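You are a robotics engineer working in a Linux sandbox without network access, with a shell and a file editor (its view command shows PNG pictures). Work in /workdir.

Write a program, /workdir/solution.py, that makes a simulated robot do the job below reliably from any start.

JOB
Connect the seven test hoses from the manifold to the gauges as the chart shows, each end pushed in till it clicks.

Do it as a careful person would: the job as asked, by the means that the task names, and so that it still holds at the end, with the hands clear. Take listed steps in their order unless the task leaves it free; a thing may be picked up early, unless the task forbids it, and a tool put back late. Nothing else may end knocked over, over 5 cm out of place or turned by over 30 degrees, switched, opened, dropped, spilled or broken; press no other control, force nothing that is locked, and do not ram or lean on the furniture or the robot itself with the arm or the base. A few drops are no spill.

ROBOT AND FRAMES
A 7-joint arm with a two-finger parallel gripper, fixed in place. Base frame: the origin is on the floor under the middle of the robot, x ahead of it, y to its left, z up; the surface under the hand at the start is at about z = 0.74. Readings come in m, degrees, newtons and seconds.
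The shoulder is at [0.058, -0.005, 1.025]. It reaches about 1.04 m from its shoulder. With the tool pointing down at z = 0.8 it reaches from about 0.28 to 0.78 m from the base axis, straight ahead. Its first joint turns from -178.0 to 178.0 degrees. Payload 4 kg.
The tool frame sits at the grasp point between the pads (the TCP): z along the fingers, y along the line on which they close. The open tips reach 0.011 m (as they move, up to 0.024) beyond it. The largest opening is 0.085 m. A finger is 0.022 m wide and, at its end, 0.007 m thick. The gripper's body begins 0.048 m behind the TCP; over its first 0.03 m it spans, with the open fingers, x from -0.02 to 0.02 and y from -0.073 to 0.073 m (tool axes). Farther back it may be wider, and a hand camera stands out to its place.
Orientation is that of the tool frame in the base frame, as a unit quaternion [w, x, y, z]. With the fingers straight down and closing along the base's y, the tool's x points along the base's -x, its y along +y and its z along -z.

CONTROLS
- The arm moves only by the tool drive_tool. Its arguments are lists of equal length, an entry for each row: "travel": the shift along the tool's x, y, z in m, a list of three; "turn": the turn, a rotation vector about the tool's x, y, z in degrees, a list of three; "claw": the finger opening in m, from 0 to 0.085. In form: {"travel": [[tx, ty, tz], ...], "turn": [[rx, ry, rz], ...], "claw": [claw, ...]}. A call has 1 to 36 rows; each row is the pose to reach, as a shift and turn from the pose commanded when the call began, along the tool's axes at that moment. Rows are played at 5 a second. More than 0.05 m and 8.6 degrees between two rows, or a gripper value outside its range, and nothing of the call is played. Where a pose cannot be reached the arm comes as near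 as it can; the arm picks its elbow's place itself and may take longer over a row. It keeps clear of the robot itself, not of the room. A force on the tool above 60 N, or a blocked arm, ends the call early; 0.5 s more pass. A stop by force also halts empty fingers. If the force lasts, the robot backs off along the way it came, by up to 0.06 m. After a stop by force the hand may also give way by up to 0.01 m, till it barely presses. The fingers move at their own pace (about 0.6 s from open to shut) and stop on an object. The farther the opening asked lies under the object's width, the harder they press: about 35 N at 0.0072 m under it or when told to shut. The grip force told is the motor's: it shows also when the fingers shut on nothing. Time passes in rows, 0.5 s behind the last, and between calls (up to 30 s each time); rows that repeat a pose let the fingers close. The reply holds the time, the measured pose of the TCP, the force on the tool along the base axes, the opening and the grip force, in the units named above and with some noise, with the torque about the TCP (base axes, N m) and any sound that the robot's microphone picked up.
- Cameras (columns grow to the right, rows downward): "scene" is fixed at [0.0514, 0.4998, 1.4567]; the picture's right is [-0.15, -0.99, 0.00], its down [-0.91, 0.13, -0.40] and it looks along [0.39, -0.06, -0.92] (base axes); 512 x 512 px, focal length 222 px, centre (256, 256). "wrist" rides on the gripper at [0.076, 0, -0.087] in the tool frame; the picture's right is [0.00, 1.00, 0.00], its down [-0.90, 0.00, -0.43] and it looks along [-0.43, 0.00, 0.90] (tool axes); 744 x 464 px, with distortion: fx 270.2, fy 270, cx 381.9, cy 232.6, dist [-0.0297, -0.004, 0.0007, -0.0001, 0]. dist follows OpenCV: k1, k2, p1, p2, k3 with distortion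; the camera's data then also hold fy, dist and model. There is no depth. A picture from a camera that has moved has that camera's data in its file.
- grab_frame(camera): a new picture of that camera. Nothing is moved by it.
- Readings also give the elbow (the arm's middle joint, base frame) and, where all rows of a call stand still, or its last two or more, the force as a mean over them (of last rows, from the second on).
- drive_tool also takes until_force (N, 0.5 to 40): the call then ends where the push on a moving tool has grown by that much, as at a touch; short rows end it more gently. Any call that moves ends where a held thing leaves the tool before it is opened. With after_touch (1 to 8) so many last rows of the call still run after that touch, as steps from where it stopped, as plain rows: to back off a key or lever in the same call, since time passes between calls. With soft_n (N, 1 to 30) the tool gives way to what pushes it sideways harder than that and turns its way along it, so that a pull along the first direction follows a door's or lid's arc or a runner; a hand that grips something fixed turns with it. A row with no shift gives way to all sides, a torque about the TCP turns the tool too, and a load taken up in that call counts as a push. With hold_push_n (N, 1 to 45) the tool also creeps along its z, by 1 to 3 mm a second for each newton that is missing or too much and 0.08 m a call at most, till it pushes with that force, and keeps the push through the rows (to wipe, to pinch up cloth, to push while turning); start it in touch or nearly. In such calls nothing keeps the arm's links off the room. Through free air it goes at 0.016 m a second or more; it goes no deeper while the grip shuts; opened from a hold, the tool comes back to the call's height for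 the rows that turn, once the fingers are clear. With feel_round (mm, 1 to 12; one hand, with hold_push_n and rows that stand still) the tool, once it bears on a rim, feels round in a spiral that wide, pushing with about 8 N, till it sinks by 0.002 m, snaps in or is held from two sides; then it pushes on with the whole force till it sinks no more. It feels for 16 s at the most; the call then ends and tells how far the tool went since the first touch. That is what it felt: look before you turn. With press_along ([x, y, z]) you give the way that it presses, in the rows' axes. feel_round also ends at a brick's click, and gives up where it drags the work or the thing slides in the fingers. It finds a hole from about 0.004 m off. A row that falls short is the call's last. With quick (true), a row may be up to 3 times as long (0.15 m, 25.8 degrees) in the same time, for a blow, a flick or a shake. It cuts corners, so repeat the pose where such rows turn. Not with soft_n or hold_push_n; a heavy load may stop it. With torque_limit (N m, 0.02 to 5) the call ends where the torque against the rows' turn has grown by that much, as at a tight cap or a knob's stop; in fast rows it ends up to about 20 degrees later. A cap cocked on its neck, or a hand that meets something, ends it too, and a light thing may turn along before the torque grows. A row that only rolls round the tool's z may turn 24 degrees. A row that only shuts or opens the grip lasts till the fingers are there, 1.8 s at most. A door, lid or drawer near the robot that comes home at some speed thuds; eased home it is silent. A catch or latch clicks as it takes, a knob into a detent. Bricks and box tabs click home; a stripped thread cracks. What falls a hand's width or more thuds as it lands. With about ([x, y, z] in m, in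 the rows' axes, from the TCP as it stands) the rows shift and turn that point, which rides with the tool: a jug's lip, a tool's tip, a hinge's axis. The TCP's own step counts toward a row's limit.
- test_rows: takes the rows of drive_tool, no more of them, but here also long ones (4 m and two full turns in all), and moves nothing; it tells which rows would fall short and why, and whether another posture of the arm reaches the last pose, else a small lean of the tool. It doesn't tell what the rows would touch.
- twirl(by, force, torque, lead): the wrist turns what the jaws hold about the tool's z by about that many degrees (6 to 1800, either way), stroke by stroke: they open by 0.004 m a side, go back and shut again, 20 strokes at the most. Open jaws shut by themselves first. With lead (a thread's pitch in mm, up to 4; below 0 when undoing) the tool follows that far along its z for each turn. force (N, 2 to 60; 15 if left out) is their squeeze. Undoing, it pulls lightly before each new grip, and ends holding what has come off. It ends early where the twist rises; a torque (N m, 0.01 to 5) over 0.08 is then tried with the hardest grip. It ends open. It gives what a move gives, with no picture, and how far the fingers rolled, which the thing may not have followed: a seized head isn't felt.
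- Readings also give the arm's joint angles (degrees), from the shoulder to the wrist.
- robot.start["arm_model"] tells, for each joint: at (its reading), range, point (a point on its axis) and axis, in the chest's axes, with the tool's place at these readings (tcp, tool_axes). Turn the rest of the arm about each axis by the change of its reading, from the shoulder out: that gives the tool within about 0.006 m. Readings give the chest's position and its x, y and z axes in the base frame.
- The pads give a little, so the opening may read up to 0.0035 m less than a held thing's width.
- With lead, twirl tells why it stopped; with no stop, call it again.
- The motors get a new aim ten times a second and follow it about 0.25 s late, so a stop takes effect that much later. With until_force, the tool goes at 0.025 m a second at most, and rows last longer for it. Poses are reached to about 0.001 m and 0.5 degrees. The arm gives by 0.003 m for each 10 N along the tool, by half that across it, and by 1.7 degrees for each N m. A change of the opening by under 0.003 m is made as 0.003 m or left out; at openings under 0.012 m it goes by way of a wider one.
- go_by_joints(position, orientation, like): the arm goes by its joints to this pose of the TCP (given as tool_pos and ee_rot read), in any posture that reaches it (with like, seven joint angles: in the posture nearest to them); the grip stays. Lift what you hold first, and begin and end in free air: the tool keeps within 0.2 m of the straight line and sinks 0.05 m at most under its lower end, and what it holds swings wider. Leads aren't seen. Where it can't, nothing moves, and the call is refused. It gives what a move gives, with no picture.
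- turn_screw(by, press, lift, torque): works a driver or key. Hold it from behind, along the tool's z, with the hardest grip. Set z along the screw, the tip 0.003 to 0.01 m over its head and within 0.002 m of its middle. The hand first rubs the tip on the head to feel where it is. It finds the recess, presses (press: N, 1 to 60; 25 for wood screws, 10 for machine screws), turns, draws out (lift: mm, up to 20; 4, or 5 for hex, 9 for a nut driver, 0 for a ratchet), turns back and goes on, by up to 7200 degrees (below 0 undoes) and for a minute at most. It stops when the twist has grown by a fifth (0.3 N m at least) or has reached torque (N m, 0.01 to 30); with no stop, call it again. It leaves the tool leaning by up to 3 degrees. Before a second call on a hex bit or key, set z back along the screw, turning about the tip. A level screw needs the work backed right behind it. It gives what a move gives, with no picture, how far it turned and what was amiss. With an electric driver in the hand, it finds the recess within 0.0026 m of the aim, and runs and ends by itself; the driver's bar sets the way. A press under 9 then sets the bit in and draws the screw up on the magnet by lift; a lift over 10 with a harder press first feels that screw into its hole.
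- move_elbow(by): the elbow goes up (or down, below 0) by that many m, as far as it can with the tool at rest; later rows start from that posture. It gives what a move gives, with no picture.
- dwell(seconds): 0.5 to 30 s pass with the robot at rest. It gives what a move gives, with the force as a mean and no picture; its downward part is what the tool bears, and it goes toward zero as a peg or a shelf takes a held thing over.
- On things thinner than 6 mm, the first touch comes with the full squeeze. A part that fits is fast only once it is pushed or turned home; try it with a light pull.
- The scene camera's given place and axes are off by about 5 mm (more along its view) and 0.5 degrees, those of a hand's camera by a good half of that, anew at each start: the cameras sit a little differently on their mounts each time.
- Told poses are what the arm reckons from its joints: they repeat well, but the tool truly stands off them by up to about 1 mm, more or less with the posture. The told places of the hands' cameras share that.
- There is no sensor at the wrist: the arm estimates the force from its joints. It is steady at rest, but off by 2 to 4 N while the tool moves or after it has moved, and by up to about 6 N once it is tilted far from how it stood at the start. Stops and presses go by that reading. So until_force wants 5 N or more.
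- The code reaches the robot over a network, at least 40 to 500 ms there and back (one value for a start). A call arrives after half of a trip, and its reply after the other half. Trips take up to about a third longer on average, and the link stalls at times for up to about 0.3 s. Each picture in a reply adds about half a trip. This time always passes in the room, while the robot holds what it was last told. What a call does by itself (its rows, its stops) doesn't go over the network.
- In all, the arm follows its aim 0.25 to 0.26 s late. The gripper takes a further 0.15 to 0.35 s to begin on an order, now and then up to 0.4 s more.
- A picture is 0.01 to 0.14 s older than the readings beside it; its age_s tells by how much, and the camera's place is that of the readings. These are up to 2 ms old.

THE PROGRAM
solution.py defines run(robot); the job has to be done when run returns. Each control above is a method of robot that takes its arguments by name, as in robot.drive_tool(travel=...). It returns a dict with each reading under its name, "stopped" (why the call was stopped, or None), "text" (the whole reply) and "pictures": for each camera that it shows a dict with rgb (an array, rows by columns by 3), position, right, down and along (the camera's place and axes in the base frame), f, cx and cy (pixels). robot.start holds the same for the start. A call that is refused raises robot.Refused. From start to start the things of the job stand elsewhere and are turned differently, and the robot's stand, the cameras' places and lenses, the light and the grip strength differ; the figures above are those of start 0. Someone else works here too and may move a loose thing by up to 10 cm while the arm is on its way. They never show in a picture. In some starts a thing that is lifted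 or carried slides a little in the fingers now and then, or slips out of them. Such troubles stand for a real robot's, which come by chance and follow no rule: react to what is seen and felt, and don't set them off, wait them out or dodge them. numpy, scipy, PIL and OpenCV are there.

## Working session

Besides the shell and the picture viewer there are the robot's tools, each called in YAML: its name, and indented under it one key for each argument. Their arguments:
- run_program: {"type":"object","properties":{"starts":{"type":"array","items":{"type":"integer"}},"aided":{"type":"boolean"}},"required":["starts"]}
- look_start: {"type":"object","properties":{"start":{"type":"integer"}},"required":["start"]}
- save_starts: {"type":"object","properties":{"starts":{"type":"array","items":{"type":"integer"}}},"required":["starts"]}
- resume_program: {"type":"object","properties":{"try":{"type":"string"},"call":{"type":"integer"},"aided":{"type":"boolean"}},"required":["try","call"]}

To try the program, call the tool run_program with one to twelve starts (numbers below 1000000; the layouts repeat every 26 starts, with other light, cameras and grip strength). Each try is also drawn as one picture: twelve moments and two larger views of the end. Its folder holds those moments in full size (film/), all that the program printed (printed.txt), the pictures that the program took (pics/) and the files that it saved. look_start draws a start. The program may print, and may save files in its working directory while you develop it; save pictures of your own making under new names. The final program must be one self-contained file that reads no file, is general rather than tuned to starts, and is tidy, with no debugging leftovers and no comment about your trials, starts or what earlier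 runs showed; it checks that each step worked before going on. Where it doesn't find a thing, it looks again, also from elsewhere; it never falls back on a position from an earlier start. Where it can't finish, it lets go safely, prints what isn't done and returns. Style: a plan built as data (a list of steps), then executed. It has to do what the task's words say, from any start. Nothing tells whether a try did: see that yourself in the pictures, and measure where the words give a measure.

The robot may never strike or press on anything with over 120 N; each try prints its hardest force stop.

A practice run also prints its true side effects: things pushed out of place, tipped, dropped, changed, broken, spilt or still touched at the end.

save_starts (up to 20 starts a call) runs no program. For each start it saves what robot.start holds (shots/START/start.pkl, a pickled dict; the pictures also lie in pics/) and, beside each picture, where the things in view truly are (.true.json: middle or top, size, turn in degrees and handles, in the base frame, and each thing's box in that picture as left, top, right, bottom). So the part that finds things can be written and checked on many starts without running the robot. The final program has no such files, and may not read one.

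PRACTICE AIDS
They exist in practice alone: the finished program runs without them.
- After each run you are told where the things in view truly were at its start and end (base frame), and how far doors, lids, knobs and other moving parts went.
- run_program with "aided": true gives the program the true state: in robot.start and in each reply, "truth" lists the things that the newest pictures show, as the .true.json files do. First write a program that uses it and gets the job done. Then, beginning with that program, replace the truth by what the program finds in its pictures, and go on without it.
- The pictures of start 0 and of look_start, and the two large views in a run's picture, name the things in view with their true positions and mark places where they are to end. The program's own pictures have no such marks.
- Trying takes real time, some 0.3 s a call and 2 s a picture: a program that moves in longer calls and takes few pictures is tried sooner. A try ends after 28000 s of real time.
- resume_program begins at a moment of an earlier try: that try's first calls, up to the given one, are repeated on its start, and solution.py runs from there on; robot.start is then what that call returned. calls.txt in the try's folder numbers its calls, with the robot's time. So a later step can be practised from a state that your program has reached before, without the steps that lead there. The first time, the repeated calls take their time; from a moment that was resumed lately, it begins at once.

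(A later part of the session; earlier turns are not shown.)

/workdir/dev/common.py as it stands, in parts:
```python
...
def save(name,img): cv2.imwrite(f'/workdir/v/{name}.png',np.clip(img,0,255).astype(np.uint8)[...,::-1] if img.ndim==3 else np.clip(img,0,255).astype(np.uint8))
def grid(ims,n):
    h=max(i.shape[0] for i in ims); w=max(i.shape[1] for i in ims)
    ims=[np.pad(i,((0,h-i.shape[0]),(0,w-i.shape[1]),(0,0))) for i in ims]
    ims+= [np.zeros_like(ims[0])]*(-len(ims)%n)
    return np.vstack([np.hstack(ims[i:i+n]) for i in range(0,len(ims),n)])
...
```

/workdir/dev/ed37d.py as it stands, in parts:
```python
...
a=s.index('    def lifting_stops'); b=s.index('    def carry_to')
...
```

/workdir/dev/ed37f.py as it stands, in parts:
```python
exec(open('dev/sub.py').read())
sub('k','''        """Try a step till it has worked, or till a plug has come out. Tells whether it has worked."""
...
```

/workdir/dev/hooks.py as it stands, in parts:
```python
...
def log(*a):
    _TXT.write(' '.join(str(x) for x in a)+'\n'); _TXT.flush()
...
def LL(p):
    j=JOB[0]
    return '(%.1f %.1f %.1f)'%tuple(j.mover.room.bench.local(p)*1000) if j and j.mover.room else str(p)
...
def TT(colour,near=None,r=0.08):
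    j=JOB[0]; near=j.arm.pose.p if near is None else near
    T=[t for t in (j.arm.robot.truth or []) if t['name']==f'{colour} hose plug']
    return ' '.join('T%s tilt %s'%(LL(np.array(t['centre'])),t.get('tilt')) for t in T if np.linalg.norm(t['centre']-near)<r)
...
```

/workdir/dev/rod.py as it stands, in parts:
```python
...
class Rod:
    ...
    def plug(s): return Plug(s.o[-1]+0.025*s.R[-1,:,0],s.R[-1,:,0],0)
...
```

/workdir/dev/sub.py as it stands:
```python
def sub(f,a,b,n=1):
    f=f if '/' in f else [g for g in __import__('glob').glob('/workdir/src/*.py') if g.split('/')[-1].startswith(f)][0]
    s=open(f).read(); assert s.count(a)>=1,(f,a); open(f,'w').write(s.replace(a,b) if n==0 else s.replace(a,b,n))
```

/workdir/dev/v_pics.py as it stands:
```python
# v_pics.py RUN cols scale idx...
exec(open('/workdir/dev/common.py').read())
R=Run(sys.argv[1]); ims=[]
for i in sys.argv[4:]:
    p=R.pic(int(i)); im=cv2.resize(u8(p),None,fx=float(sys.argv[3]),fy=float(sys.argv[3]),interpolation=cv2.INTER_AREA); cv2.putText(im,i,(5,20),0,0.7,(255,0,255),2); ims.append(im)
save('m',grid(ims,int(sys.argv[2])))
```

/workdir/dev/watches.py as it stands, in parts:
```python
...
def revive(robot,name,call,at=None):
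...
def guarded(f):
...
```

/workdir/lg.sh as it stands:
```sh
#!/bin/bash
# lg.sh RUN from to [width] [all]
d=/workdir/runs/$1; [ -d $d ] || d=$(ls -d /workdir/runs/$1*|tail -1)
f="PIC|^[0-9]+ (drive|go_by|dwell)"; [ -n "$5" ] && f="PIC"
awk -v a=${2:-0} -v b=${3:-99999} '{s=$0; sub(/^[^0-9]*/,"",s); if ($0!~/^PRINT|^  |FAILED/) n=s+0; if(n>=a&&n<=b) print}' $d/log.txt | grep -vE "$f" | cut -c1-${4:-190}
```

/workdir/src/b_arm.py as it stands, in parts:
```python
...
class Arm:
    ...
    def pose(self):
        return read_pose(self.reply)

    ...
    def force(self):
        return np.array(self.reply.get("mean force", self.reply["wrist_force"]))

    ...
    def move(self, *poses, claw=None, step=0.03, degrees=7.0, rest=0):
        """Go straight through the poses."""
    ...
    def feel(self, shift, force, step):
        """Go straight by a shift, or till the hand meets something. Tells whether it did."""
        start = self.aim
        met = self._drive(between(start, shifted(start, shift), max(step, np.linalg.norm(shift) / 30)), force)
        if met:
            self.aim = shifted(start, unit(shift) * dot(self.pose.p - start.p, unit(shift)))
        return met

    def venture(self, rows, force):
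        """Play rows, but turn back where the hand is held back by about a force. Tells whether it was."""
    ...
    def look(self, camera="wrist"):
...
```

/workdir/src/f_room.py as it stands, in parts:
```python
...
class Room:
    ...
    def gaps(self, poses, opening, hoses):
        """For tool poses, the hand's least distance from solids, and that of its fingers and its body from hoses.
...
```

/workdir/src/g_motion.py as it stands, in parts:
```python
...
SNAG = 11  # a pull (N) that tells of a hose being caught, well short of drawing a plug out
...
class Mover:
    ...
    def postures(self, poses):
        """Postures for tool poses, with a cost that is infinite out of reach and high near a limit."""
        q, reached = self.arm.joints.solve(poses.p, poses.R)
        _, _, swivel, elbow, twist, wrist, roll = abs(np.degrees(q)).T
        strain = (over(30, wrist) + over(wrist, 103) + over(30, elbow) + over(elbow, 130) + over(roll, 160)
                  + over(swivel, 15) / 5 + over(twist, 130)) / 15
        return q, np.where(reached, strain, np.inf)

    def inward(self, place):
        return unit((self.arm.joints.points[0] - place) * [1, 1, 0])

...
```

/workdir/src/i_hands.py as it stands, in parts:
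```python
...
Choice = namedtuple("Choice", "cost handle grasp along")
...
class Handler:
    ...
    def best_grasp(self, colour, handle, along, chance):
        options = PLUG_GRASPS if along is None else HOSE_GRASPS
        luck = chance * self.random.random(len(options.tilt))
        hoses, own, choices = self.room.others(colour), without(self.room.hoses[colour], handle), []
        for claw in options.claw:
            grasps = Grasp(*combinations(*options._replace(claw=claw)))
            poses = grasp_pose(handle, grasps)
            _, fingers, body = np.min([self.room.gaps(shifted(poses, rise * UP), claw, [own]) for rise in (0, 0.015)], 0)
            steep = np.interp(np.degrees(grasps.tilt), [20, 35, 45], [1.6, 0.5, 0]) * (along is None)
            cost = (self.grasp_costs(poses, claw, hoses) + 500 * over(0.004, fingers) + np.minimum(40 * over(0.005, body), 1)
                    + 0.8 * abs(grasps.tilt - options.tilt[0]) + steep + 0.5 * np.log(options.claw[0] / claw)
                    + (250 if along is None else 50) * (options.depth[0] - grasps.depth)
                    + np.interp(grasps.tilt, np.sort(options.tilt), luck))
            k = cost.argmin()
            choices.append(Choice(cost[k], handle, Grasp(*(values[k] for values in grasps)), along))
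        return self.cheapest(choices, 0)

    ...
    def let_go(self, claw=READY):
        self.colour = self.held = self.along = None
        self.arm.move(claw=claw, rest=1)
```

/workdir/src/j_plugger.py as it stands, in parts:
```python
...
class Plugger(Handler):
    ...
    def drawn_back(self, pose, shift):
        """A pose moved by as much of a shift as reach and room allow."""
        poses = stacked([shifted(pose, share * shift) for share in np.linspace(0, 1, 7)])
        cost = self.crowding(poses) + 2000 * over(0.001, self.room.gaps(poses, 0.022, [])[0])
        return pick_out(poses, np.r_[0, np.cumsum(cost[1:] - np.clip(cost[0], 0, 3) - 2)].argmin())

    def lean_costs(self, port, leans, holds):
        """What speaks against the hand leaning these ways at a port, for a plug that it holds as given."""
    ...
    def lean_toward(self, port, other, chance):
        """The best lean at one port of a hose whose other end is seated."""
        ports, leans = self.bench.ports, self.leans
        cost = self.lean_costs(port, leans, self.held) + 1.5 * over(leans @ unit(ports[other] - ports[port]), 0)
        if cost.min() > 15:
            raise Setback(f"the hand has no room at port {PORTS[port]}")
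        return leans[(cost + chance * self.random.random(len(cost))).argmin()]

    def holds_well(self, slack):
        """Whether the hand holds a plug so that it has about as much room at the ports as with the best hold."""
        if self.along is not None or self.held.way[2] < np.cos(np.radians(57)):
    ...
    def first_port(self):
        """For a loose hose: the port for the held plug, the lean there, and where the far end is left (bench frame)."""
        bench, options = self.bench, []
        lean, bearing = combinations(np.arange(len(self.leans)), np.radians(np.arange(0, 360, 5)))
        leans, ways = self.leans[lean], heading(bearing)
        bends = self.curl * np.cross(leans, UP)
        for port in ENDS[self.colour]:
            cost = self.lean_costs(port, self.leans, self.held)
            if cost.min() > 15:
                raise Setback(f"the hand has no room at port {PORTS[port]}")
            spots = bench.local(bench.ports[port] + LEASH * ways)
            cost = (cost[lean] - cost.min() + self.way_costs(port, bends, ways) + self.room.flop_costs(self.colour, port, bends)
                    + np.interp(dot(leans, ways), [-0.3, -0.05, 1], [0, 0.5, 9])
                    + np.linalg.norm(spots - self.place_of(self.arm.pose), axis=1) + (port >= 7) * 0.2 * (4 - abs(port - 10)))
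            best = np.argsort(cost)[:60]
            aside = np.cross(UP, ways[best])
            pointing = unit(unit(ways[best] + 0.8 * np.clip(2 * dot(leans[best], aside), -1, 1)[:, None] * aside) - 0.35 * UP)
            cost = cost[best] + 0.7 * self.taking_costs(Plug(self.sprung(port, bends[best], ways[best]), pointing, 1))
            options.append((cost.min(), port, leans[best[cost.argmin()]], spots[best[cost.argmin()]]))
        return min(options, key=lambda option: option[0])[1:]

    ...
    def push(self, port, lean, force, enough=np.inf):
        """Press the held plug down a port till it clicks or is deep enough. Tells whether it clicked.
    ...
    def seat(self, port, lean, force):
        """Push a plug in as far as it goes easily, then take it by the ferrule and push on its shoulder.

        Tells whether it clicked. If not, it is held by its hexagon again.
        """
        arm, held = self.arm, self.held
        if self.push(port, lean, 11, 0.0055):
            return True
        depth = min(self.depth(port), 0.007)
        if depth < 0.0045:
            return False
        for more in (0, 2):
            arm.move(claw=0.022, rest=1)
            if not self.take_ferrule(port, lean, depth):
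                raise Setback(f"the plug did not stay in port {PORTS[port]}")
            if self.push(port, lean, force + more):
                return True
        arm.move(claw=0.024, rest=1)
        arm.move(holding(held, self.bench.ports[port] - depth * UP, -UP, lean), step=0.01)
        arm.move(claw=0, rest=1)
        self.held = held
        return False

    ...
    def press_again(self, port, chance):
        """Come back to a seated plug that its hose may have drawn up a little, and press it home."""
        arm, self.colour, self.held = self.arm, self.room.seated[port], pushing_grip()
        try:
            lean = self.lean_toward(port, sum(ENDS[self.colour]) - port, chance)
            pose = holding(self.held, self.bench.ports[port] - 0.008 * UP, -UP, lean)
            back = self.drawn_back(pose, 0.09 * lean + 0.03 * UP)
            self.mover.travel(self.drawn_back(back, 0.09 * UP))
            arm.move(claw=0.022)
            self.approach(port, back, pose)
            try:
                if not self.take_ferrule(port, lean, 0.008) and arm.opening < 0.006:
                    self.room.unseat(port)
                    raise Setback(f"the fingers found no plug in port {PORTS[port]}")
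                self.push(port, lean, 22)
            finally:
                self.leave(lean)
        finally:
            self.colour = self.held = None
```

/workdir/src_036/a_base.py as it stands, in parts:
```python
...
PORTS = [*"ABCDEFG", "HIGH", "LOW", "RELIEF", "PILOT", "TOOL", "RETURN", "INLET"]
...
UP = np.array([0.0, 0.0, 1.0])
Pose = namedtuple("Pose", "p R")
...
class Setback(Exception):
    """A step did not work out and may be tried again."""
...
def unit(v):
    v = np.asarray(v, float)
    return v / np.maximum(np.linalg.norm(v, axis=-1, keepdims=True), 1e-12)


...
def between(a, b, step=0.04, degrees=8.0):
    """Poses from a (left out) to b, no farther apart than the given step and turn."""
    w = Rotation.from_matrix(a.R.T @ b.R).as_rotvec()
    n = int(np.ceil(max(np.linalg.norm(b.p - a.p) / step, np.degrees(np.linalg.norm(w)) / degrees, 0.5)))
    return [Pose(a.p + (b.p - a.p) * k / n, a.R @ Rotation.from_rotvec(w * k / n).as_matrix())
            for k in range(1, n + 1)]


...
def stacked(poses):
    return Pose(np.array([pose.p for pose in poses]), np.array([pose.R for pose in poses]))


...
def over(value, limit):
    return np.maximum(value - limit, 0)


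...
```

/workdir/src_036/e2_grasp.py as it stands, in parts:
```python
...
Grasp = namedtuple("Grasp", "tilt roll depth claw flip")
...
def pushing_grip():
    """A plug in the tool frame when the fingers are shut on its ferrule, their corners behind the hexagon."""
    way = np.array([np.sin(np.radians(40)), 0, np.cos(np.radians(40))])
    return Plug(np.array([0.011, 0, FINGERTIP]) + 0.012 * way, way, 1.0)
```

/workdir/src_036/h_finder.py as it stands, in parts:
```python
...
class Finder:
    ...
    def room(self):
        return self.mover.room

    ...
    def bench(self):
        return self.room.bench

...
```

```bash
cd /workdir && ./lg.sh 037_start64 36 110 190 | cut -c1-200 | head -60; sed -n 1,40p src/f_room.py
```

```text
< 37 locate 2.2s yellow 2 pics r2.82 (134.6 43.0 8.0) az-151 el2 s0.78 | (114.8 77.0 8.4) az-151 el-2 s0.77 T(135.9 41.5 7.0) tilt 90 T(115.3 76.1 7.0) tilt 90
< 37 plug_grasp 0.1s cost 3.6 (114.8 77.0 7.5) az-151 el0 s0.77 tilt -10 roll 0 depth 0.0 claw 23 flip 1
< 37 hose_grasp 1.6s cost 0.5 (205.6 105.5 13.7) az-165 el-8 s0.00 tilt 0 roll 0 depth 6.0 claw 45 flip 1 along 0.27
< 42 pick SETBACK the fingers did not get hold of the yellow hose
PRINT plug in one end of the yellow hose: the fingers did not get hold of the yellow hose
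< 44 recover 0.0s 
< 48 locate 5.0s yellow 2 pics r2.81 (135.1 42.1 6.5) az-150 el-1 s0.78 | (115.7 76.9 8.0) az-150 el1 s0.72 T(135.9 41.5 7.0) tilt 90 T(116.7 76.1 7.0) tilt 90
< 48 plug_grasp 0.1s cost 3.8 (115.7 76.9 7.5) az-150 el0 s0.72 tilt -10 roll 0 depth 0.0 claw 23 flip 1
< 48 hose_grasp 1.5s cost 0.5 (211.3 107.1 14.6) az-159 el-6 s0.00 tilt 0 roll 0 depth 6.0 claw 45 flip 1 along 0.27
< 53 pick SETBACK the fingers did not get hold of the yellow hose
PRINT plug in one end of the yellow hose: the fingers did not get hold of the yellow hose
< 55 recover 0.0s 
< 59 locate 3.7s yellow 2 pics r2.79 (135.0 42.2 6.6) az-150 el-1 s0.77 | (115.2 76.8 8.4) az-152 el-1 s0.76 T(135.9 41.5 7.0) tilt 90 T(116.7 76.1 7.0) tilt 90
< 59 plug_grasp 0.1s cost 3.9 (115.2 76.8 7.5) az-152 el0 s0.76 tilt -10 roll 0 depth 0.0 claw 23 flip 1
< 59 hose_grasp 1.4s cost 0.5 (206.5 106.4 13.8) az-165 el-7 s0.00 tilt 0 roll 0 depth 6.0 claw 45 flip 1 along 0.27
< 64 pick SETBACK the fingers did not get hold of the yellow hose
PRINT plug in one end of the yellow hose: the fingers did not get hold of the yellow hose
< 66 recover 0.0s 
< 70 locate 3.6s yellow 2 pics r2.82 (135.1 42.1 6.0) az-150 el0 s0.80 | (115.5 76.9 7.8) az-150 el2 s0.76 T(135.9 41.5 7.0) tilt 90 T(116.7 76.1 7.0) tilt 90
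< 70 plug_grasp 0.1s cost 4.4 (115.5 76.9 7.5) az-150 el0 s0.76 tilt 0 roll 8 depth 0.0 claw 23 flip 1
< 70 hose_grasp 1.4s cost 0.6 (215.0 108.5 14.0) az-162 el-5 s0.00 tilt 0 roll 0 depth 6.0 claw 45 flip 1 along 0.27
< 75 pick SETBACK the fingers did not get hold of the yellow hose
PRINT plug in one end of the yellow hose: the fingers did not get hold of the yellow hose
< 77 recover 0.0s 
< 81 locate 4.1s yellow 2 pics r3.01 (134.9 41.5 7.2) az-149 el2 s0.80 | (115.3 77.1 7.6) az-151 el-2 s0.87 T(135.9 41.5 7.0) tilt 90 T(116.7 76.1 7.0) tilt 90
< 81 plug_grasp 0.1s cost 4.0 (115.3 77.1 7.5) az-151 el0 s0.87 tilt -10 roll 0 depth 0.0 claw 23 flip 1
< 81 hose_grasp 1.4s cost 0.8 (194.5 103.6 12.9) az-163 el-2 s0.00 tilt 0 roll 0 depth 6.0 claw 45 flip -1 along 0.288
< 86 pick SETBACK the fingers did not get hold of the yellow hose
PRINT plug in one end of the yellow hose: the fingers did not get hold of the yellow hose
< 88 recover 0.0s 
< 92 locate 2.9s yellow 2 pics r2.93 (135.4 41.4 7.4) az-148 el-1 s0.80 | (115.0 76.9 7.8) az-152 el-1 s0.81 T(135.9 41.5 7.0) tilt 90 T(116.7 76.1 7.0) tilt 90
< 92 plug_grasp 0.1s cost 4.0 (115.0 76.9 7.5) az-152 el0 s0.81 tilt 10 roll 8 depth 0.0 claw 23 flip 1
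< 92 hose_grasp 1.3s cost 0.9 (189.5 101.8 12.9) az-166 el-4 s0.00 tilt 0 roll 0 depth 6.0 claw 45 flip -1 along 0.288
< 97 pick SETBACK the fingers did not get hold of the yellow hose
PRINT plug in one end of the yellow hose: the fingers did not get hold of the yellow hose
< 99 recover 0.0s 
===== FAILED plug in one end of the yellow hose
===== 99 t=310 plug in both ends of the yellow hose
< 103 locate 4.1s yellow 2 pics r3.00 (135.6 41.7 7.8) az-148 el1 s0.80 | (115.5 76.9 7.9) az-151 el-2 s0.87 T(135.9 41.5 7.0) tilt 90 T(116.7 76.1 7.0) tilt 90
< 103 plug_grasp 0.1s cost 3.6 (115.5 76.9 7.5) az-151 el0 s0.87 tilt -10 roll 0 depth 0.0 claw 23 flip 1
< 103 hose_grasp 1.5s cost 0.5 (205.1 106.4 13.8) az-165 el-5 s0.00 tilt 0 roll 0 depth 6.0 claw 45 flip 1 along 0.27
< 108 pick SETBACK the fingers did not get hold of the yellow hose
PRINT plug in both ends of the yellow hose: the fingers did not get hold of the yellow hose
< 110 recover 0.0s 
# ---------------------------------------------------------------- clearance

FINGER = [(x, y, z, 0) for x in (-11, 0, 11) for y in (0, 7) for z in (24, 14)] + [
    (x * side, y, z, radius) for side in (-1, 1)
    for x, y, z, radius in ((4, 7, 2, 8), (4, 7, -13, 8), (6, 20, -28, 12), (6, 8, -40, 13), (6, 34, -55, 14))]
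BODY = [(0, -25, -70, 22), (0, 0, -70, 22), (0, 25, -70, 22), (85, -10, -95, 22), (85, 10, -95, 22),
        (55, 0, -100, 18), (55, -25, -150, 27), (55, 25, -150, 27), (-42, 0, -98, 25)] + [
    (0, 0, z, 46) for z in range(-115, -340, -40)]
JAW = np.array([(0, 0, 0.003), (0, 0, -0.015), (0, 0, -0.033)])


def hand_balls(opening):
    """Centres (tool frame) and radii of balls that make up the hand."""
    fingers = [(x, side * (y + 500 * opening), z, radius) for x, y, z, radius in FINGER for side in (-1, 1)]
    balls = np.array(fingers + BODY) / 1000
    return balls[:, :3], balls[:, 3]


def outside(*beyond):
    """Signed distance from a box, given how far points lie beyond it along each axis."""
    beyond = np.stack(np.broadcast_arrays(*beyond))
    return np.linalg.norm(np.maximum(beyond, 0), axis=0) + np.minimum(beyond.max(0), 0)


def hose_gap(points, hoses):
    """Distance from hoses and their loose plugs."""
    gap = np.full(points.shape[:-1], 0.1)
    plugs = [plug.centre + along * plug.way for hose in hoses for plug in hose.plugs
             for along in (-0.017, -0.007, 0.002, 0.009, 0.018)]
    for cloud, radius in (([point for hose in hoses for point in hose.points], 0.0025), (plugs, 0.008)):
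        if cloud:
            gap = np.minimum(gap, spatial.cKDTree(cloud).query(points, distance_upper_bound=0.11)[0] - radius)
    return gap


def without(hose, handle):
    """A hose less the plug or stretch that is to be taken."""
    along = (hose.points - handle.centre) @ handle.way
    beside = np.linalg.norm(hose.points - handle.centre - along[:, None] * handle.way, axis=1)
    return Hose(hose.points[(abs(along) > 0.045) | (beside > 0.004 + 0.25 * abs(along))], None,
```

```bash
cd /workdir && ./lg.sh 037_start64 37 44 170 all; ./lg.sh 037_start64 110 125 170 all; python3 dev/v_pics.py 037_start64 2 1.0 35 37 39 112
```

```text
< 37 locate 2.2s yellow 2 pics r2.82 (134.6 43.0 8.0) az-151 el2 s0.78 | (114.8 77.0 8.4) az-151 el-2 s0.77 T(135.9 41.5 7.0) tilt 90 T(115.3 76.1 7.0) tilt 90
< 37 plug_grasp 0.1s cost 3.6 (114.8 77.0 7.5) az-151 el0 s0.77 tilt -10 roll 0 depth 0.0 claw 23 flip 1
< 37 hose_grasp 1.6s cost 0.5 (205.6 105.5 13.7) az-165 el-8 s0.00 tilt 0 roll 0 depth 6.0 claw 45 flip 1 along 0.27
38 go_by 115.6 0 q [32, 65, 0, 37, 6, 74, 115] (197.7 103.4 87.3) F [0.2, 0.8, 1.0] o 0.0295 0.1   
40 drive 117.5 2 q [31, 66, 0, 40, 6, 69, 115] (197.4 102.5 52.5) F [0.3, -0.9, -0.6] o 0.0448 0.0   
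41 drive 119.7 7 q [31, 68, 0, 41, 6, 66, 115] (197.4 102.6 25.2) F [0.5, -1.0, 1.3] o 0.0448 0.0   
42 drive 121.6 2 q [31, 68, 0, 41, 6, 66, 115] (197.3 102.7 25.6) F [0.37, -1.09, 1.3] o 0.0076 37.4   
< 42 pick SETBACK the fingers did not get hold of the yellow hose
PRINT plug in one end of the yellow hose: the fingers did not get hold of the yellow hose
43 drive 123.1 2 q [31, 68, 0, 41, 6, 66, 115] (197.3 102.7 25.6) F [0.38, -1.12, 1.31] o 0.03 0.0   
44 drive 132.8 7 q [35, 50, 1, 40, 10, 78, 122] (178.9 98.1 244.1) F [1.5, 0.4, -0.2] o 0.03 0.0   
< 44 recover 0.0s 
110 drive 349.5 7 q [29, 52, 0, 34, 2, 86, 113] (191.4 75.8 243.5) F [1.5, 0.0, -1.5] o 0.03 0.0   
< 110 recover 0.0s 
111 go_by 351.6 0 q [21, 52, -1, 61, -1, 68, 119] (230.5 -11.8 109.2) F [0.0, -0.4, -1.0] o 0.03 0.1   
113 go_by 356.9 0 q [34, 62, 2, 35, 7, 87, 41] (178.9 54.9 127.2) F [1.1, -0.8, 0.2] o 0.03 0.1   
< 114 locate 3.5s yellow 2 pics r2.86 (135.1 41.8 6.6) az-150 el-2 s0.78 | (115.5 76.6 8.3) az-152 el-1 s0.78 T(135.9 41.5 7.0) tilt 90 T(116.0 75.4 7.0) tilt 90
< 114 plug_grasp 0.1s cost 3.7 (115.5 76.6 7.5) az-152 el0 s0.78 tilt -10 roll 0 depth 0.0 claw 23 flip 1
< 114 hose_grasp 1.3s cost 1.0 (194.4 103.4 12.1) az-166 el-0 s0.00 tilt 0 roll 0 depth 6.0 claw 28 flip 1 along 0.288
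115 go_by 366.9 0 q [29, 68, -1, 28, 1, 82, 118] (188.7 102.3 87.1) F [0.2, 0.1, 0.2] o 0.03 0.0   
117 drive 369.1 2 q [29, 70, -1, 32, 1, 77, 118] (188.4 101.4 52.1) F [0.5, 0.3, 0.2] o 0.0272 0.0   
118 drive 371.2 7 q [30, 71, 1, 33, 0, 74, 119] (187.6 100.8 24.7) F [0.6, 0.0, 1.4] o 0.0272 0.0   
119 drive 372.7 2 q [30, 71, 1, 33, 0, 74, 119] (187.8 100.9 25.2) F [0.36, -0.37, 1.18] o 0.0032 38.3   
< 119 pick 0.0s o 0.0032 curl -1.0 [-7.1  0.9 12.7] pitch 90.2 yaw 0.0 0.00 
< 119 holds_well 0.0s False
< 119 resting_place 0.9s (-240.0 -60.0 7.5) az-15 el0 s1.00
> 119 carry (195 103 154) (157 28 -30)h (157 28 35)h (250 28 35)h (240 -80 35)h (80 -80 35)h (-80 -80 35)h (-240 -80 35)h (-448 -4 25)h (-448 -4 -20)h (-323 -38 146)
120 drive 377.7 16 q [31, 58, 4, 36, -2, 80, 93] (184.2 96.8 166.6) F [0.7, 0.8, -1.6] o 0.0032 38.0   
121 drive 381.7 16 q [32, 45, 6, 41, -7, 91, 70] (149.3 30.5 290.5) F [0.8, 1.4, -1.1] o 0.0032 37.8   
122 drive 384.8 12 q [31, 43, 8, 33, -10, 97, 52] (150.8 31.3 355.7) F [0.4, 0.5, -0.8] o 0.0032 37.9   
123 drive 388.8 16 q [20, 41, 12, 39, -22, 87, 31] (251.1 36.1 357.4) F [1.0, 1.3, -1.2] o 0.0032 37.8   
124 drive 391.9 12 q [27, 35, 19, 48, -10, 96, 19] (238.9 -74.4 356.3) F [0.4, -0.3, -1.4] o 0.0032 37.9   
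125 drive 396.0 16 q [49, 28, 23, 61, -10, 91, -18] (81.8 -73.9 355.4) F [1.2, -0.5, -0.5] o 0.0032 38.2   
```

View /workdir/v/m.png

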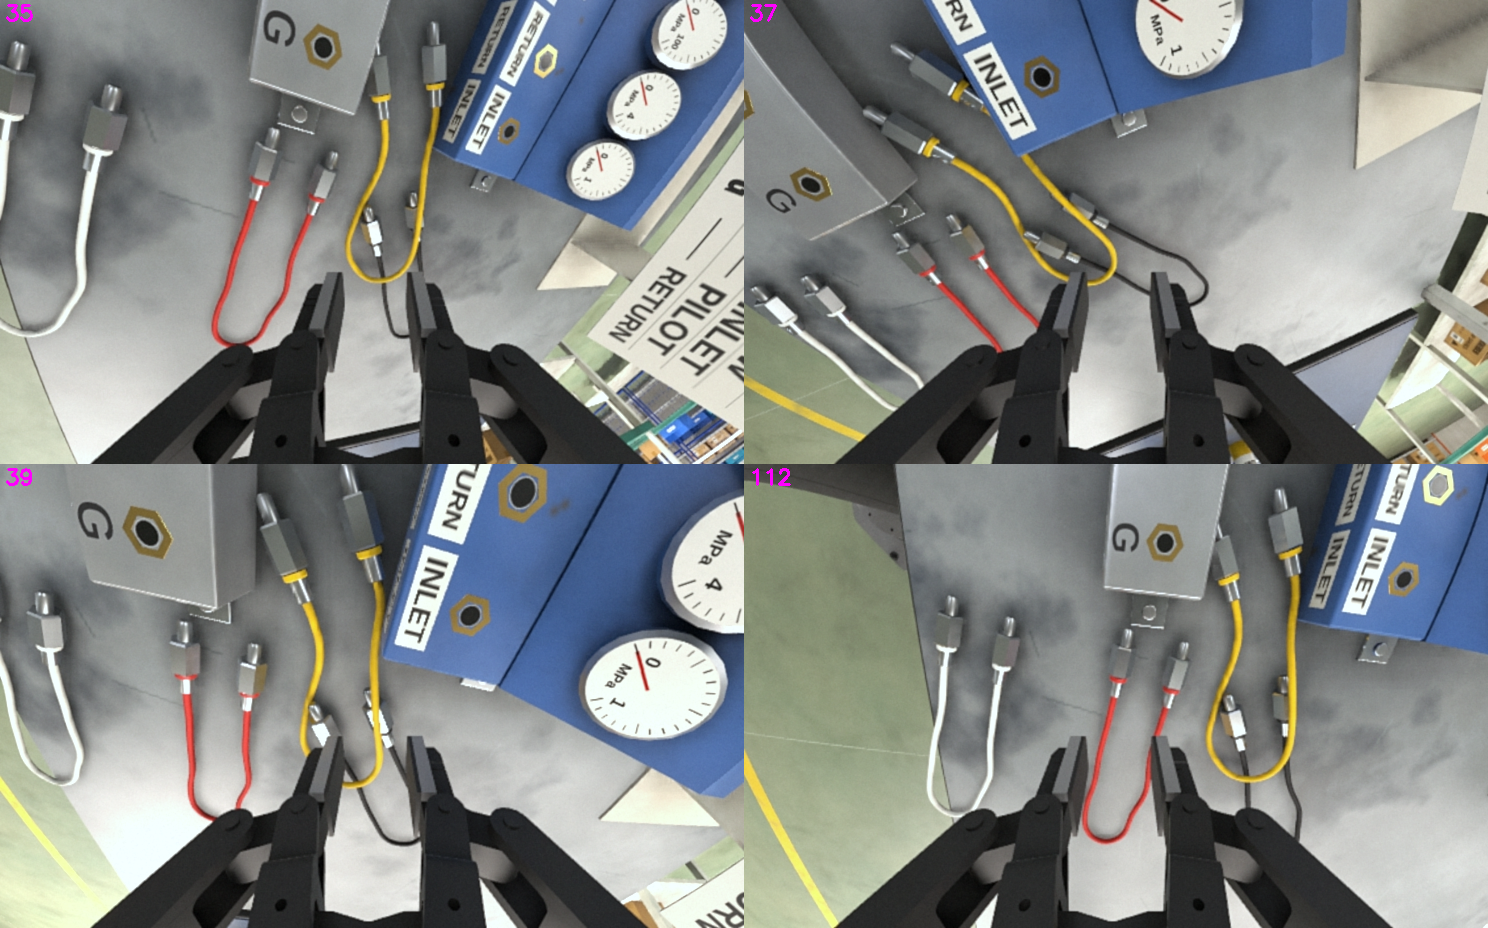

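```bash
cd /workdir && grep -n "misses" src/*.py && cat dev/x7.py && sed -n 100,140p dev/hooks.py && cat mk.sh
```

```text
src/f_room.py:84:        self.misses = []
src/h_finder.py:128:                or any(np.linalg.norm(point - miss) < 0.02 for miss in self.room.misses))
src/i_hands.py:145:            self.room.misses.append(handle.centre)
src/j_plugger.py:255:        room.seated[port], room.bends[port], room.misses = self.colour, self.curl * np.cross(lean, UP), []
def run(robot):
    origin(robot)
    def go():
        global PLUG_GRASPS
        j=Job(Counted(robot)); a,h=j.arm,j.hand
        for st in j.preparation(): j.perform(st)
        rnd=np.random.default_rng(int(a.pose.p[0]*1e6)%1000)
        def show(tag):
            P=a.pose; T=[t for t in (a.robot.truth or []) if t['name']==f'{h.colour} hose plug' and np.linalg.norm(t['centre']-P.p)<0.05]
            s=''
            if T:
                t=min(T,key=lambda t:np.linalg.norm(t['centre']-P.p-P.R@PAD)); q=P.R.T@(t['centre']-P.p)*1000
                s='(%.0f,%.0f,%.0f|%s)'%(*q,t['tilt'])
            return '%s o%.1f g%.0f F%.0f %s'%(tag,a.opening*1000,a.reply['grip_force'],a.force[2],s)
        cols=[c for c in j.room.hoses if c!='black' and not j.room.hindering(c)]
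        deltas=list(rnd.permutation([0.0032,0.0045,None,0.0025,0.0032,None]))
        base=PLUG_GRASPS
        for n,delta in enumerate(deltas):
            if a.robot.time>400: break
            c=cols[n%len(cols)]; t0=[0,20,35,10][rnd.integers(4)]
            PLUG_GRASPS=base._replace(tilt=np.radians([t0]),roll=base.roll[:5])
            try:
                P=j.finder.locate(c); ch=h.plug_grasp(c,0)
                if not np.isfinite(ch.cost): continue
                h.pick(c,ch,P); out=[show('pick')]
                plug=h.resting_place(0.06); flat=holding(h.held,tip_of(plug),plug.way,UP)
                a.move(shifted(a.aim,0.03*UP))
                if np.linalg.norm(flat.p-a.aim.p)>0.22: h.let_go(); continue
                j.mover.travel(shifted(flat,0.03*UP),c); a.move(shifted(flat,0.005*UP),rest=1); out.append(show('air'))
                if delta: a.move(claw=a.opening-delta,rest=2); out.append(show('med'))
                plug=plug._replace(centre=at_height(plug.centre,np.interp(a.opening,[0.0148,0.0173],[0.0087,0.0075])))
                tilts=np.linspace(np.arctan2(h.held.way[2],h.held.way[0]),SQUARE.tilt,7)
                a.move(grasp_pose(plug,SQUARE._replace(tilt=tilts[0],depth=0.0)),step=0.003)
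                a.move(*(grasp_pose(plug,SQUARE._replace(tilt=t,depth=d)) for t,d in zip(tilts,np.linspace(0.0005,0.001,7))),degrees=5,rest=2); out.append(show('piv'))
                a.move(grasp_pose(plug,SQUARE._replace(depth=0.0022)),rest=2); out.append(show('p2'))
                a.move(grasp_pose(plug,SQUARE._replace(depth=0.0035)),rest=2); out.append(show('p3'))
                h.held=in_tool(plug,a.pose)
                a.move(shifted(a.aim,0.02*UP)); a.move(claw=0,rest=2); out.append(show('shut'))
                pic=a.look(); f=fit_held(pic,h.held,1.5); out.append('fit '+HH(f)+' guess '+HH(h.held))
                log('EXP',c[:3],'t0',t0,'d',delta,' | '.join(out))
                a.move(shifted(a.aim,-0.016*UP)); h.let_go(); a.move(shifted(a.aim,0.06*UP))
            except Setback as e:
                log('EXP',c[:3],'t0',t0,'d',delta,'SETBACK',e); j.recover()
    guarded(go)
#!/bin/bash
cd /workdir; if [ -z "$1" ]; then cat src/*.py > solution.py; else (cat src/*.py dev/hooks.py dev/watches.py; echo "$2"; cat dev/$1.py) > solution.py; fi; python3 -m py_compile solution.py
```

```bash
cd /workdir && cp -r src src_037 && grep -n "def revive" -A22 dev/watches.py && sed -n 118,135p src/h_finder.py && cat > dev/ed38.py <<'EOF'
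exec(open('dev/sub.py').read())
sub('j','''        """The best lean at one port of a hose whose other end is seated."""
        ports, leans = self.bench.ports, self.leans
        cost = self.lean_costs(port, leans, self.held) + 1.5 * over(leans @ unit(ports[other] - ports[port]), 0)
''','''        """The best lean at one port of a hose whose other end is seated.

        On the open manifold, a hose that curls away from its other end droops and comes back under the plug.
        """
        ports, leans = self.bench.ports, self.leans
        toward = unit(ports[other] - ports[port])
        cost = (self.lean_costs(port, leans, self.held) + 1.5 * over(leans @ toward, 0)
                + 4 * (port < other) * over(0, self.curl * np.cross(leans, UP) @ toward))
''')
sub('j','(port >= 7) * 0.2 * (4 - abs(port - 10)))','(port >= 7) * (1.5 - 0.2 * abs(port - 10)))')
sub('j','''        depth = min(self.depth(port), 0.007)
''','''        if self.depth(port) > 0.0093:
            raise Setback("the plug has shifted in the fingers")
        depth = min(self.depth(port), 0.007)
''')
sub('j','''            if self.push(port, lean, force + more):
                return True
''','''            if self.push(port, lean, force + more):
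                return True
            if self.depth(port) > 0.015:
                raise Setback(f"the plug is not in port {PORTS[port]}")
''')
sub('i','''            choices.append(Choice(cost[k], handle, Grasp(*(values[k] for values in grasps)), along))
''','''            choices.append(Choice(cost[k] + missed, handle, Grasp(*(values[k] for values in grasps)), along))
''')
sub('i','''        luck = chance * self.random.random(len(options.tilt))
''','''        luck = chance * self.random.random(len(options.tilt))
        missed = sum(1.5 for miss in self.room.misses if np.linalg.norm(miss - handle.centre) < 0.025)
''')
EOF
python3 dev/ed38.py && cat > dev/x8.py <<'EOF'
def run(robot):
    def go():
        j,s=revive(robot,'037_start74',409,'leave'); a,m,h=j.arm,j.mover,j.hand
        h.colour=h.held=None; a.claw=0.022; a.reply=robot.start; a.aim=a.pose
        def show(tag):
            a.look(); a.look('scene'); log('EXP',tag,LL(a.pose.p),a.force.round(1),TT('red',r=9))
        show('start')
        def upright(share,back=0.05):
            P=a.aim; z=P.R[:,2]; rv=np.cross(z,-UP); rv=unit(rv)*np.arccos(-z[2])*share
            R=Rotation.from_rotvec(rv).as_matrix()@P.R
            return Pose(P.p-back*z+back*R[:,2],R)
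        if CLAW: a.move(claw=CLAW,rest=1); show('claw')
        goal=upright(SHARE,BACK)
        rows=between(a.aim,goal,0.02,5)
        log('EXP gaps',[round(j.room.gaps(stacked([r]),a.opening,[])[0][0],3) for r in rows], m.postures(stacked([goal]))[1])
        log('EXP held back',a.venture(rows,SNAG)); show('upright')
        for k in range(3):
            if a.feel(0.04*UP+0.012*m.inward(a.aim.p),8,0.01): show('met'); break
            show('rose')
    guarded(go)
EOF
./mk.sh x8 "CLAW=0;SHARE=1;BACK=0.03"; grep -n "^4[01][0-9] " runs/037_start74/calls.txt | cut -c1-100 | tail -12; ./lg.sh 037_start74 407 411 150 all
```

```text
42:def revive(robot,name,call,at=None):
43-    import glob,builtins
44-    d=f'/workdir/runs/{name}'
45-    L=_pk.load(open(d+'/log.pkl','rb')); s=[e for e in L if e['kind']=='state' and e['call']==call and at in(None,e['at'])][0]
46-    st,sight=[e for e in L if e['kind']=='origin'][0]['data']
47-    c=Counted(robot); c.start=st
48-    j=Job.__new__(Job); mv=Arm.move; lk=Arm.look
49-    Arm.move=lambda *a,**k:None
50-    def fake_look(self,*a):
51-        p=Picture(st['pictures']['wrist']); p.tool=read_pose(st); p.hide_fingers(READY); return p
52-    Arm.look=fake_look; j.__init__(c); Arm.move=mv; Arm.look=lk
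53-    restore(j,s['state']); CALLS[0]=call; STEP[0]=s['state']['step']; c.time=s['state']['reply']['time']
54-    LOG.append(dict(kind='origin',call=call,data=(st,None)))
55-    return j,s
56-def guarded(f):
57-    import builtins
58-    try: f()
59-    except Exception:
60-        log(_tb.format_exc()); builtins.print('EXC',_tb.format_exc().splitlines()[-1])
61-    finally:
62-        j=JOB[0]
63-        if j and j.mover.room: rec('state',at='end',args=[],state=state(j)); builtins.print('seated',len(j.mover.room.seated),'t',j.arm.robot.time,'calls',CALLS[0])
64-        dump()
        for plug in find_plugs(pictures, colour, self.bench)[:2]:
            if 0.03 < np.linalg.norm(plug.centre - self.bench.ports[port]) < 0.39:
                points, seen = trace_hose(pictures, colour, plug.centre - 0.025 * plug.way, -plug.way, 0.13, self.room.ferrule(port))
                hoses.append(Hose(points[::-1], seen[::-1], [plug]))
        return [hose._replace(plugs=[plug for plug in hose.plugs if plug.score > 0.68 or not self.deceptive(plug.centre)])
                for hose in hoses]

    def deceptive(self, point):
        """Whether a plug at a point would be on the fixtures, in the air, or where the fingers have found none before."""
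        return (self.bench.surface(point) > TABLE or point[2] > TABLE + 0.035
                or any(np.linalg.norm(point - miss) < 0.02 for miss in self.room.misses))

    def locate_free_end(self, colour, port):
        """Follow a hose from its seated end to its other plug. Gives the pictures that show it."""
        bench, room, top = self.bench, self.room, self.bench.ports[port]
        end = room.hoses[colour].points[-1]
        away = unit((end - top) * [1, 1, 0])
        side = np.cross(UP, away)
408:408 1057.9 s drive_tool
409:409 1059.2 s drive_tool
410:410 1060.8 s drive_tool
411:411 1065.5 s drive_tool
412:412 1068.3 s drive_tool
413:413 1069.5 s drive_tool
414:414 1071.7 s drive_tool
415:415 1075.1 s drive_tool
416:416 1076.5 s drive_tool
417:417 1079.4 s drive_tool
418:418 1081.1 s drive_tool
419:419 1084.2 s drive_tool
407 drive 1056.2 4 q [66, 69, -31, 46, 62, 95, 50] (-52.7 129.1 95.8) F [-2.52, 0.27, 17.83] o 0.0091 30.6   
!408 drive 1057.9 4 q [66, 69, -31, 47, 63, 94, 49] (-51.9 128.7 91.3) F [-2.66, 1.11, 16.04] o 0.0088 31.1  ['heard: snap'] 
409 drive 1059.2 2 q [66, 69, -30, 46, 62, 94, 50] (-52.0 128.9 91.3) F [-1.2, 1.6, 4.4] o 0.0088 31.4   
< 409 push 0.0s True depth 13.4 T(-44.0 130.8 55.0) tilt 2
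410 drive 1060.8 2 q [66, 69, -31, 46, 62, 94, 50] (-52.1 128.8 90.8) F [-1.26, 1.29, 2.06] o 0.022 0.0   
411 drive 1065.5 10 q [77, 74, -29, 27, 61, 104, 56] (-139.9 113.5 120.6) F [1.4, -1.2, -0.2] o 0.0217 0.0   
```

```bash
cd /workdir && python3 - <<'EOF'
exec(open('dev/sub.py').read())
sub('j','''        arm, self.colour, self.held = self.arm, self.room.seated[port], pushing_grip()
''','''        arm, self.colour, self.held, self.curl = self.arm, self.room.seated[port], pushing_grip(), 0.0
''')
s=open('dev/x8.py').read()
s=s.replace("        h.colour=h.held=None; a.claw=0.022; a.reply=robot.start; a.aim=a.pose\n","        lean=s['args'][0]; start=a.aim; back=h.drawn_back(start,0.09*lean+0.03*UP)\n")
s=s.replace("        show('start')\n","        show('seated'); h.let_go(0.022); a.feel(back.p-start.p,SNAG,0.01); show('back')\n        a.feel(0.02*UP,6,0.01); show('up'); a.move(back)\n")
open('dev/x8.py','w').write(s)
EOF
./mk.sh x8 "CLAW=0;SHARE=1;BACK=0.03"
```

```text
(no output)
```

resume_program:
  try: "037_start74"
  call: 409
  aided: true

```text
start 74: the program ran to its end; ended at 1079 s after 16 calls; force stops 0; side effects: th red hose is still touched; picture: runs/038_start74/film.png
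truly, at the start (base frame, m): red test hose middle [0.475, 0.201, 0.746]; red hose plug middle [0.37, 0.211, 0.747], turned 173.0 degrees; red hose plug middle [0.379, 0.25, 0.747], turned -177.0 degrees; blue test hose middle [0.062, 0.545, 0.743]; blue hose plug middle [0.15, 0.482, 0.747], turned 156.0 degrees; blue hose plug middle [0.166, 0.519, 0.747], turned 163.0 degrees; yellow test hose middle [0.722, 0.239, 0.743]; yellow hose plug middle [0.639, 0.307, 0.747], turned 133.0 degrees; yellow hose plug middle [0.669, 0.333, 0.747], turned 130.0 degrees; green test hose middle [0.177, 0.795, 0.743]; green hose plug middle [0.239, 0.707, 0.747], turned 139.0 degrees; green hose plug middle [0.267, 0.736, 0.747], turned 135.0 degrees; white test hose middle [0.534, 0.102, 0.743]; white hose plug middle [0.441, 0.156, 0.747], turned 144.0 degrees; white hose plug middle [0.467, 0.187, 0.747], turned 142.0 degrees; orange test hose middle [0.105, 0.693, 0.743]
truly, at the end (base frame, m): red test hose middle [0.279, 0.544, 0.876]; red hose plug middle [0.23, 0.507, 0.796], turned -54.0 degrees; red hose plug middle [0.383, 0.535, 0.796], turned 153.0 degrees; blue test hose middle [0.062, 0.545, 0.743]; blue hose plug middle [0.15, 0.482, 0.747], turned 156.0 degrees; blue hose plug middle [0.166, 0.519, 0.747], turned 163.0 degrees; yellow test hose middle [0.394, 0.408, 0.839]; yellow hose plug middle [0.293, 0.442, 0.795], turned 0.0 degrees; yellow hose plug middle [0.449, 0.471, 0.795], turned -89.0 degrees; green test hose middle [0.177, 0.795, 0.743]; green hose plug middle [0.239, 0.707, 0.747], turned 139.0 degrees; green hose plug middle [0.267, 0.736, 0.747], turned 135.0 degrees; white test hose middle [0.532, 0.1, 0.743]; orange test hose middle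 [0.391, 0.428, 0.803]; orange hose plug middle [0.418, 0.502, 0.795], turned 143.0 degrees; black test hose middle [0.447, 0.347, 0.832]
seated 8 t 1077.7 calls 425
```

```bash
cd /workdir; grep -v "^<\|^>" runs/038_start74/log.txt | cut -c1-190; ls runs/038_start74/pics | head -30 | tr '\n' ' '
```

```text
410 PIC wrist
411 PIC scene
EXP seated (-52.0 128.9 91.3) [-1.2  1.6  4.4] T(-44.0 130.8 55.0) tilt 2
412 drive 1062.1 2 q [66, 69, -31, 47, 62, 94, 50] (-52.4 128.8 90.6) F [-0.77, 1.08, 2.28] o 0.022 0.0   
413 drive 1066.8 10 q [77, 74, -29, 27, 61, 104, 56] (-140.0 113.7 120.2) F [2.4, -0.7, 0.7] o 0.0217 0.1   
414 PIC wrist
415 PIC scene
EXP back (-140.0 113.7 120.2) [ 2.4 -0.7  0.7] T(-135.5 0.2 55.0) tilt 1 T(-46.1 130.1 55.0) tilt 3
416 drive 1070.0 3 q [77, 72, -29, 28, 60, 105, 56] (-139.0 113.8 134.9) F [2.2, -1.4, -2.5] o 0.0217 0.1 stopped in row 3: the force on the tool changed by as much as was asked; the command
417 PIC wrist
418 PIC scene
EXP up (-139.0 113.8 134.9) [ 2.2 -1.4 -2.5] T(-136.2 0.9 55.0) tilt 3 T(-46.1 130.1 55.0) tilt 4
419 drive 1072.2 1 q [77, 73, -29, 28, 60, 104, 55] (-141.1 113.1 122.2) F [0.4, 0.6, 0.5] o 0.0217 0.0   
EXP gaps [np.float64(0.049), np.float64(0.048), np.float64(0.048), np.float64(0.048), np.float64(0.048), np.float64(0.048), np.float64(0.048), np.float64(0.046)] [0.]
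420 drive 1074.7 8 q [52, 62, -47, 52, 42, 79, 56] (-158.3 110.8 115.8) F [3.2, 0.8, -2.2] o 0.0217 0.1   
EXP held back False
421 PIC wrist
422 PIC scene
EXP upright (-158.3 110.8 115.8) [ 3.2  0.8 -2.2] T(-136.2 0.9 55.0) tilt 3 T(-46.8 129.4 56.0) tilt 7
423 drive 1077.7 5 q [51, 61, -48, 54, 41, 78, 55] (-153.5 106.4 124.9) F [1.9, 0.0, -4.2] o 0.0217 0.1 stopped in row 3: the force on the tool changed by as much as was asked; the commanded
424 PIC wrist
425 PIC scene
EXP met (-153.5 106.4 124.9) [ 1.9  0.  -4.2] T(-135.5 1.6 56.0) tilt 4 T(-46.8 129.4 56.0) tilt 8
460_wrist.json 460_wrist.png 461_scene.json 461_scene.png 464_wrist.json 464_wrist.png 465_scene.json 465_scene.png 467_wrist.json 467_wrist.png 468_scene.json 468_scene.png 471_wrist.json 471_wrist.png 472_scene.json 472_scene.png 474_wrist.json 474_wrist.png 475_scene.json 475_scene.png 
```

```bash
cd /workdir && cat > dev/v_x8.py <<'EOF'
exec(open('/workdir/dev/common.py').read())
d='/workdir/runs/'+sys.argv[1]; W=sorted(glob.glob(d+'/pics/*wrist.png'))[-int(sys.argv[2]):]; S=sorted(glob.glob(d+'/pics/*scene.png'))[-int(sys.argv[2]):]
from PIL import Image
ims=[]
for w,s in zip(W,S):
    a=np.array(Image.open(w).convert('RGB')); b=np.array(Image.open(s).convert('RGB'))[190:350,130:310]
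    b=cv2.resize(b,(522,464),interpolation=cv2.INTER_CUBIC); ims.append(cv2.resize(np.hstack([a,b]),None,fx=0.62,fy=0.62,interpolation=cv2.INTER_AREA))
save('m',grid(ims,2))
EOF
python3 dev/v_x8.py 038_start74 5
```

```text
(no output)
```

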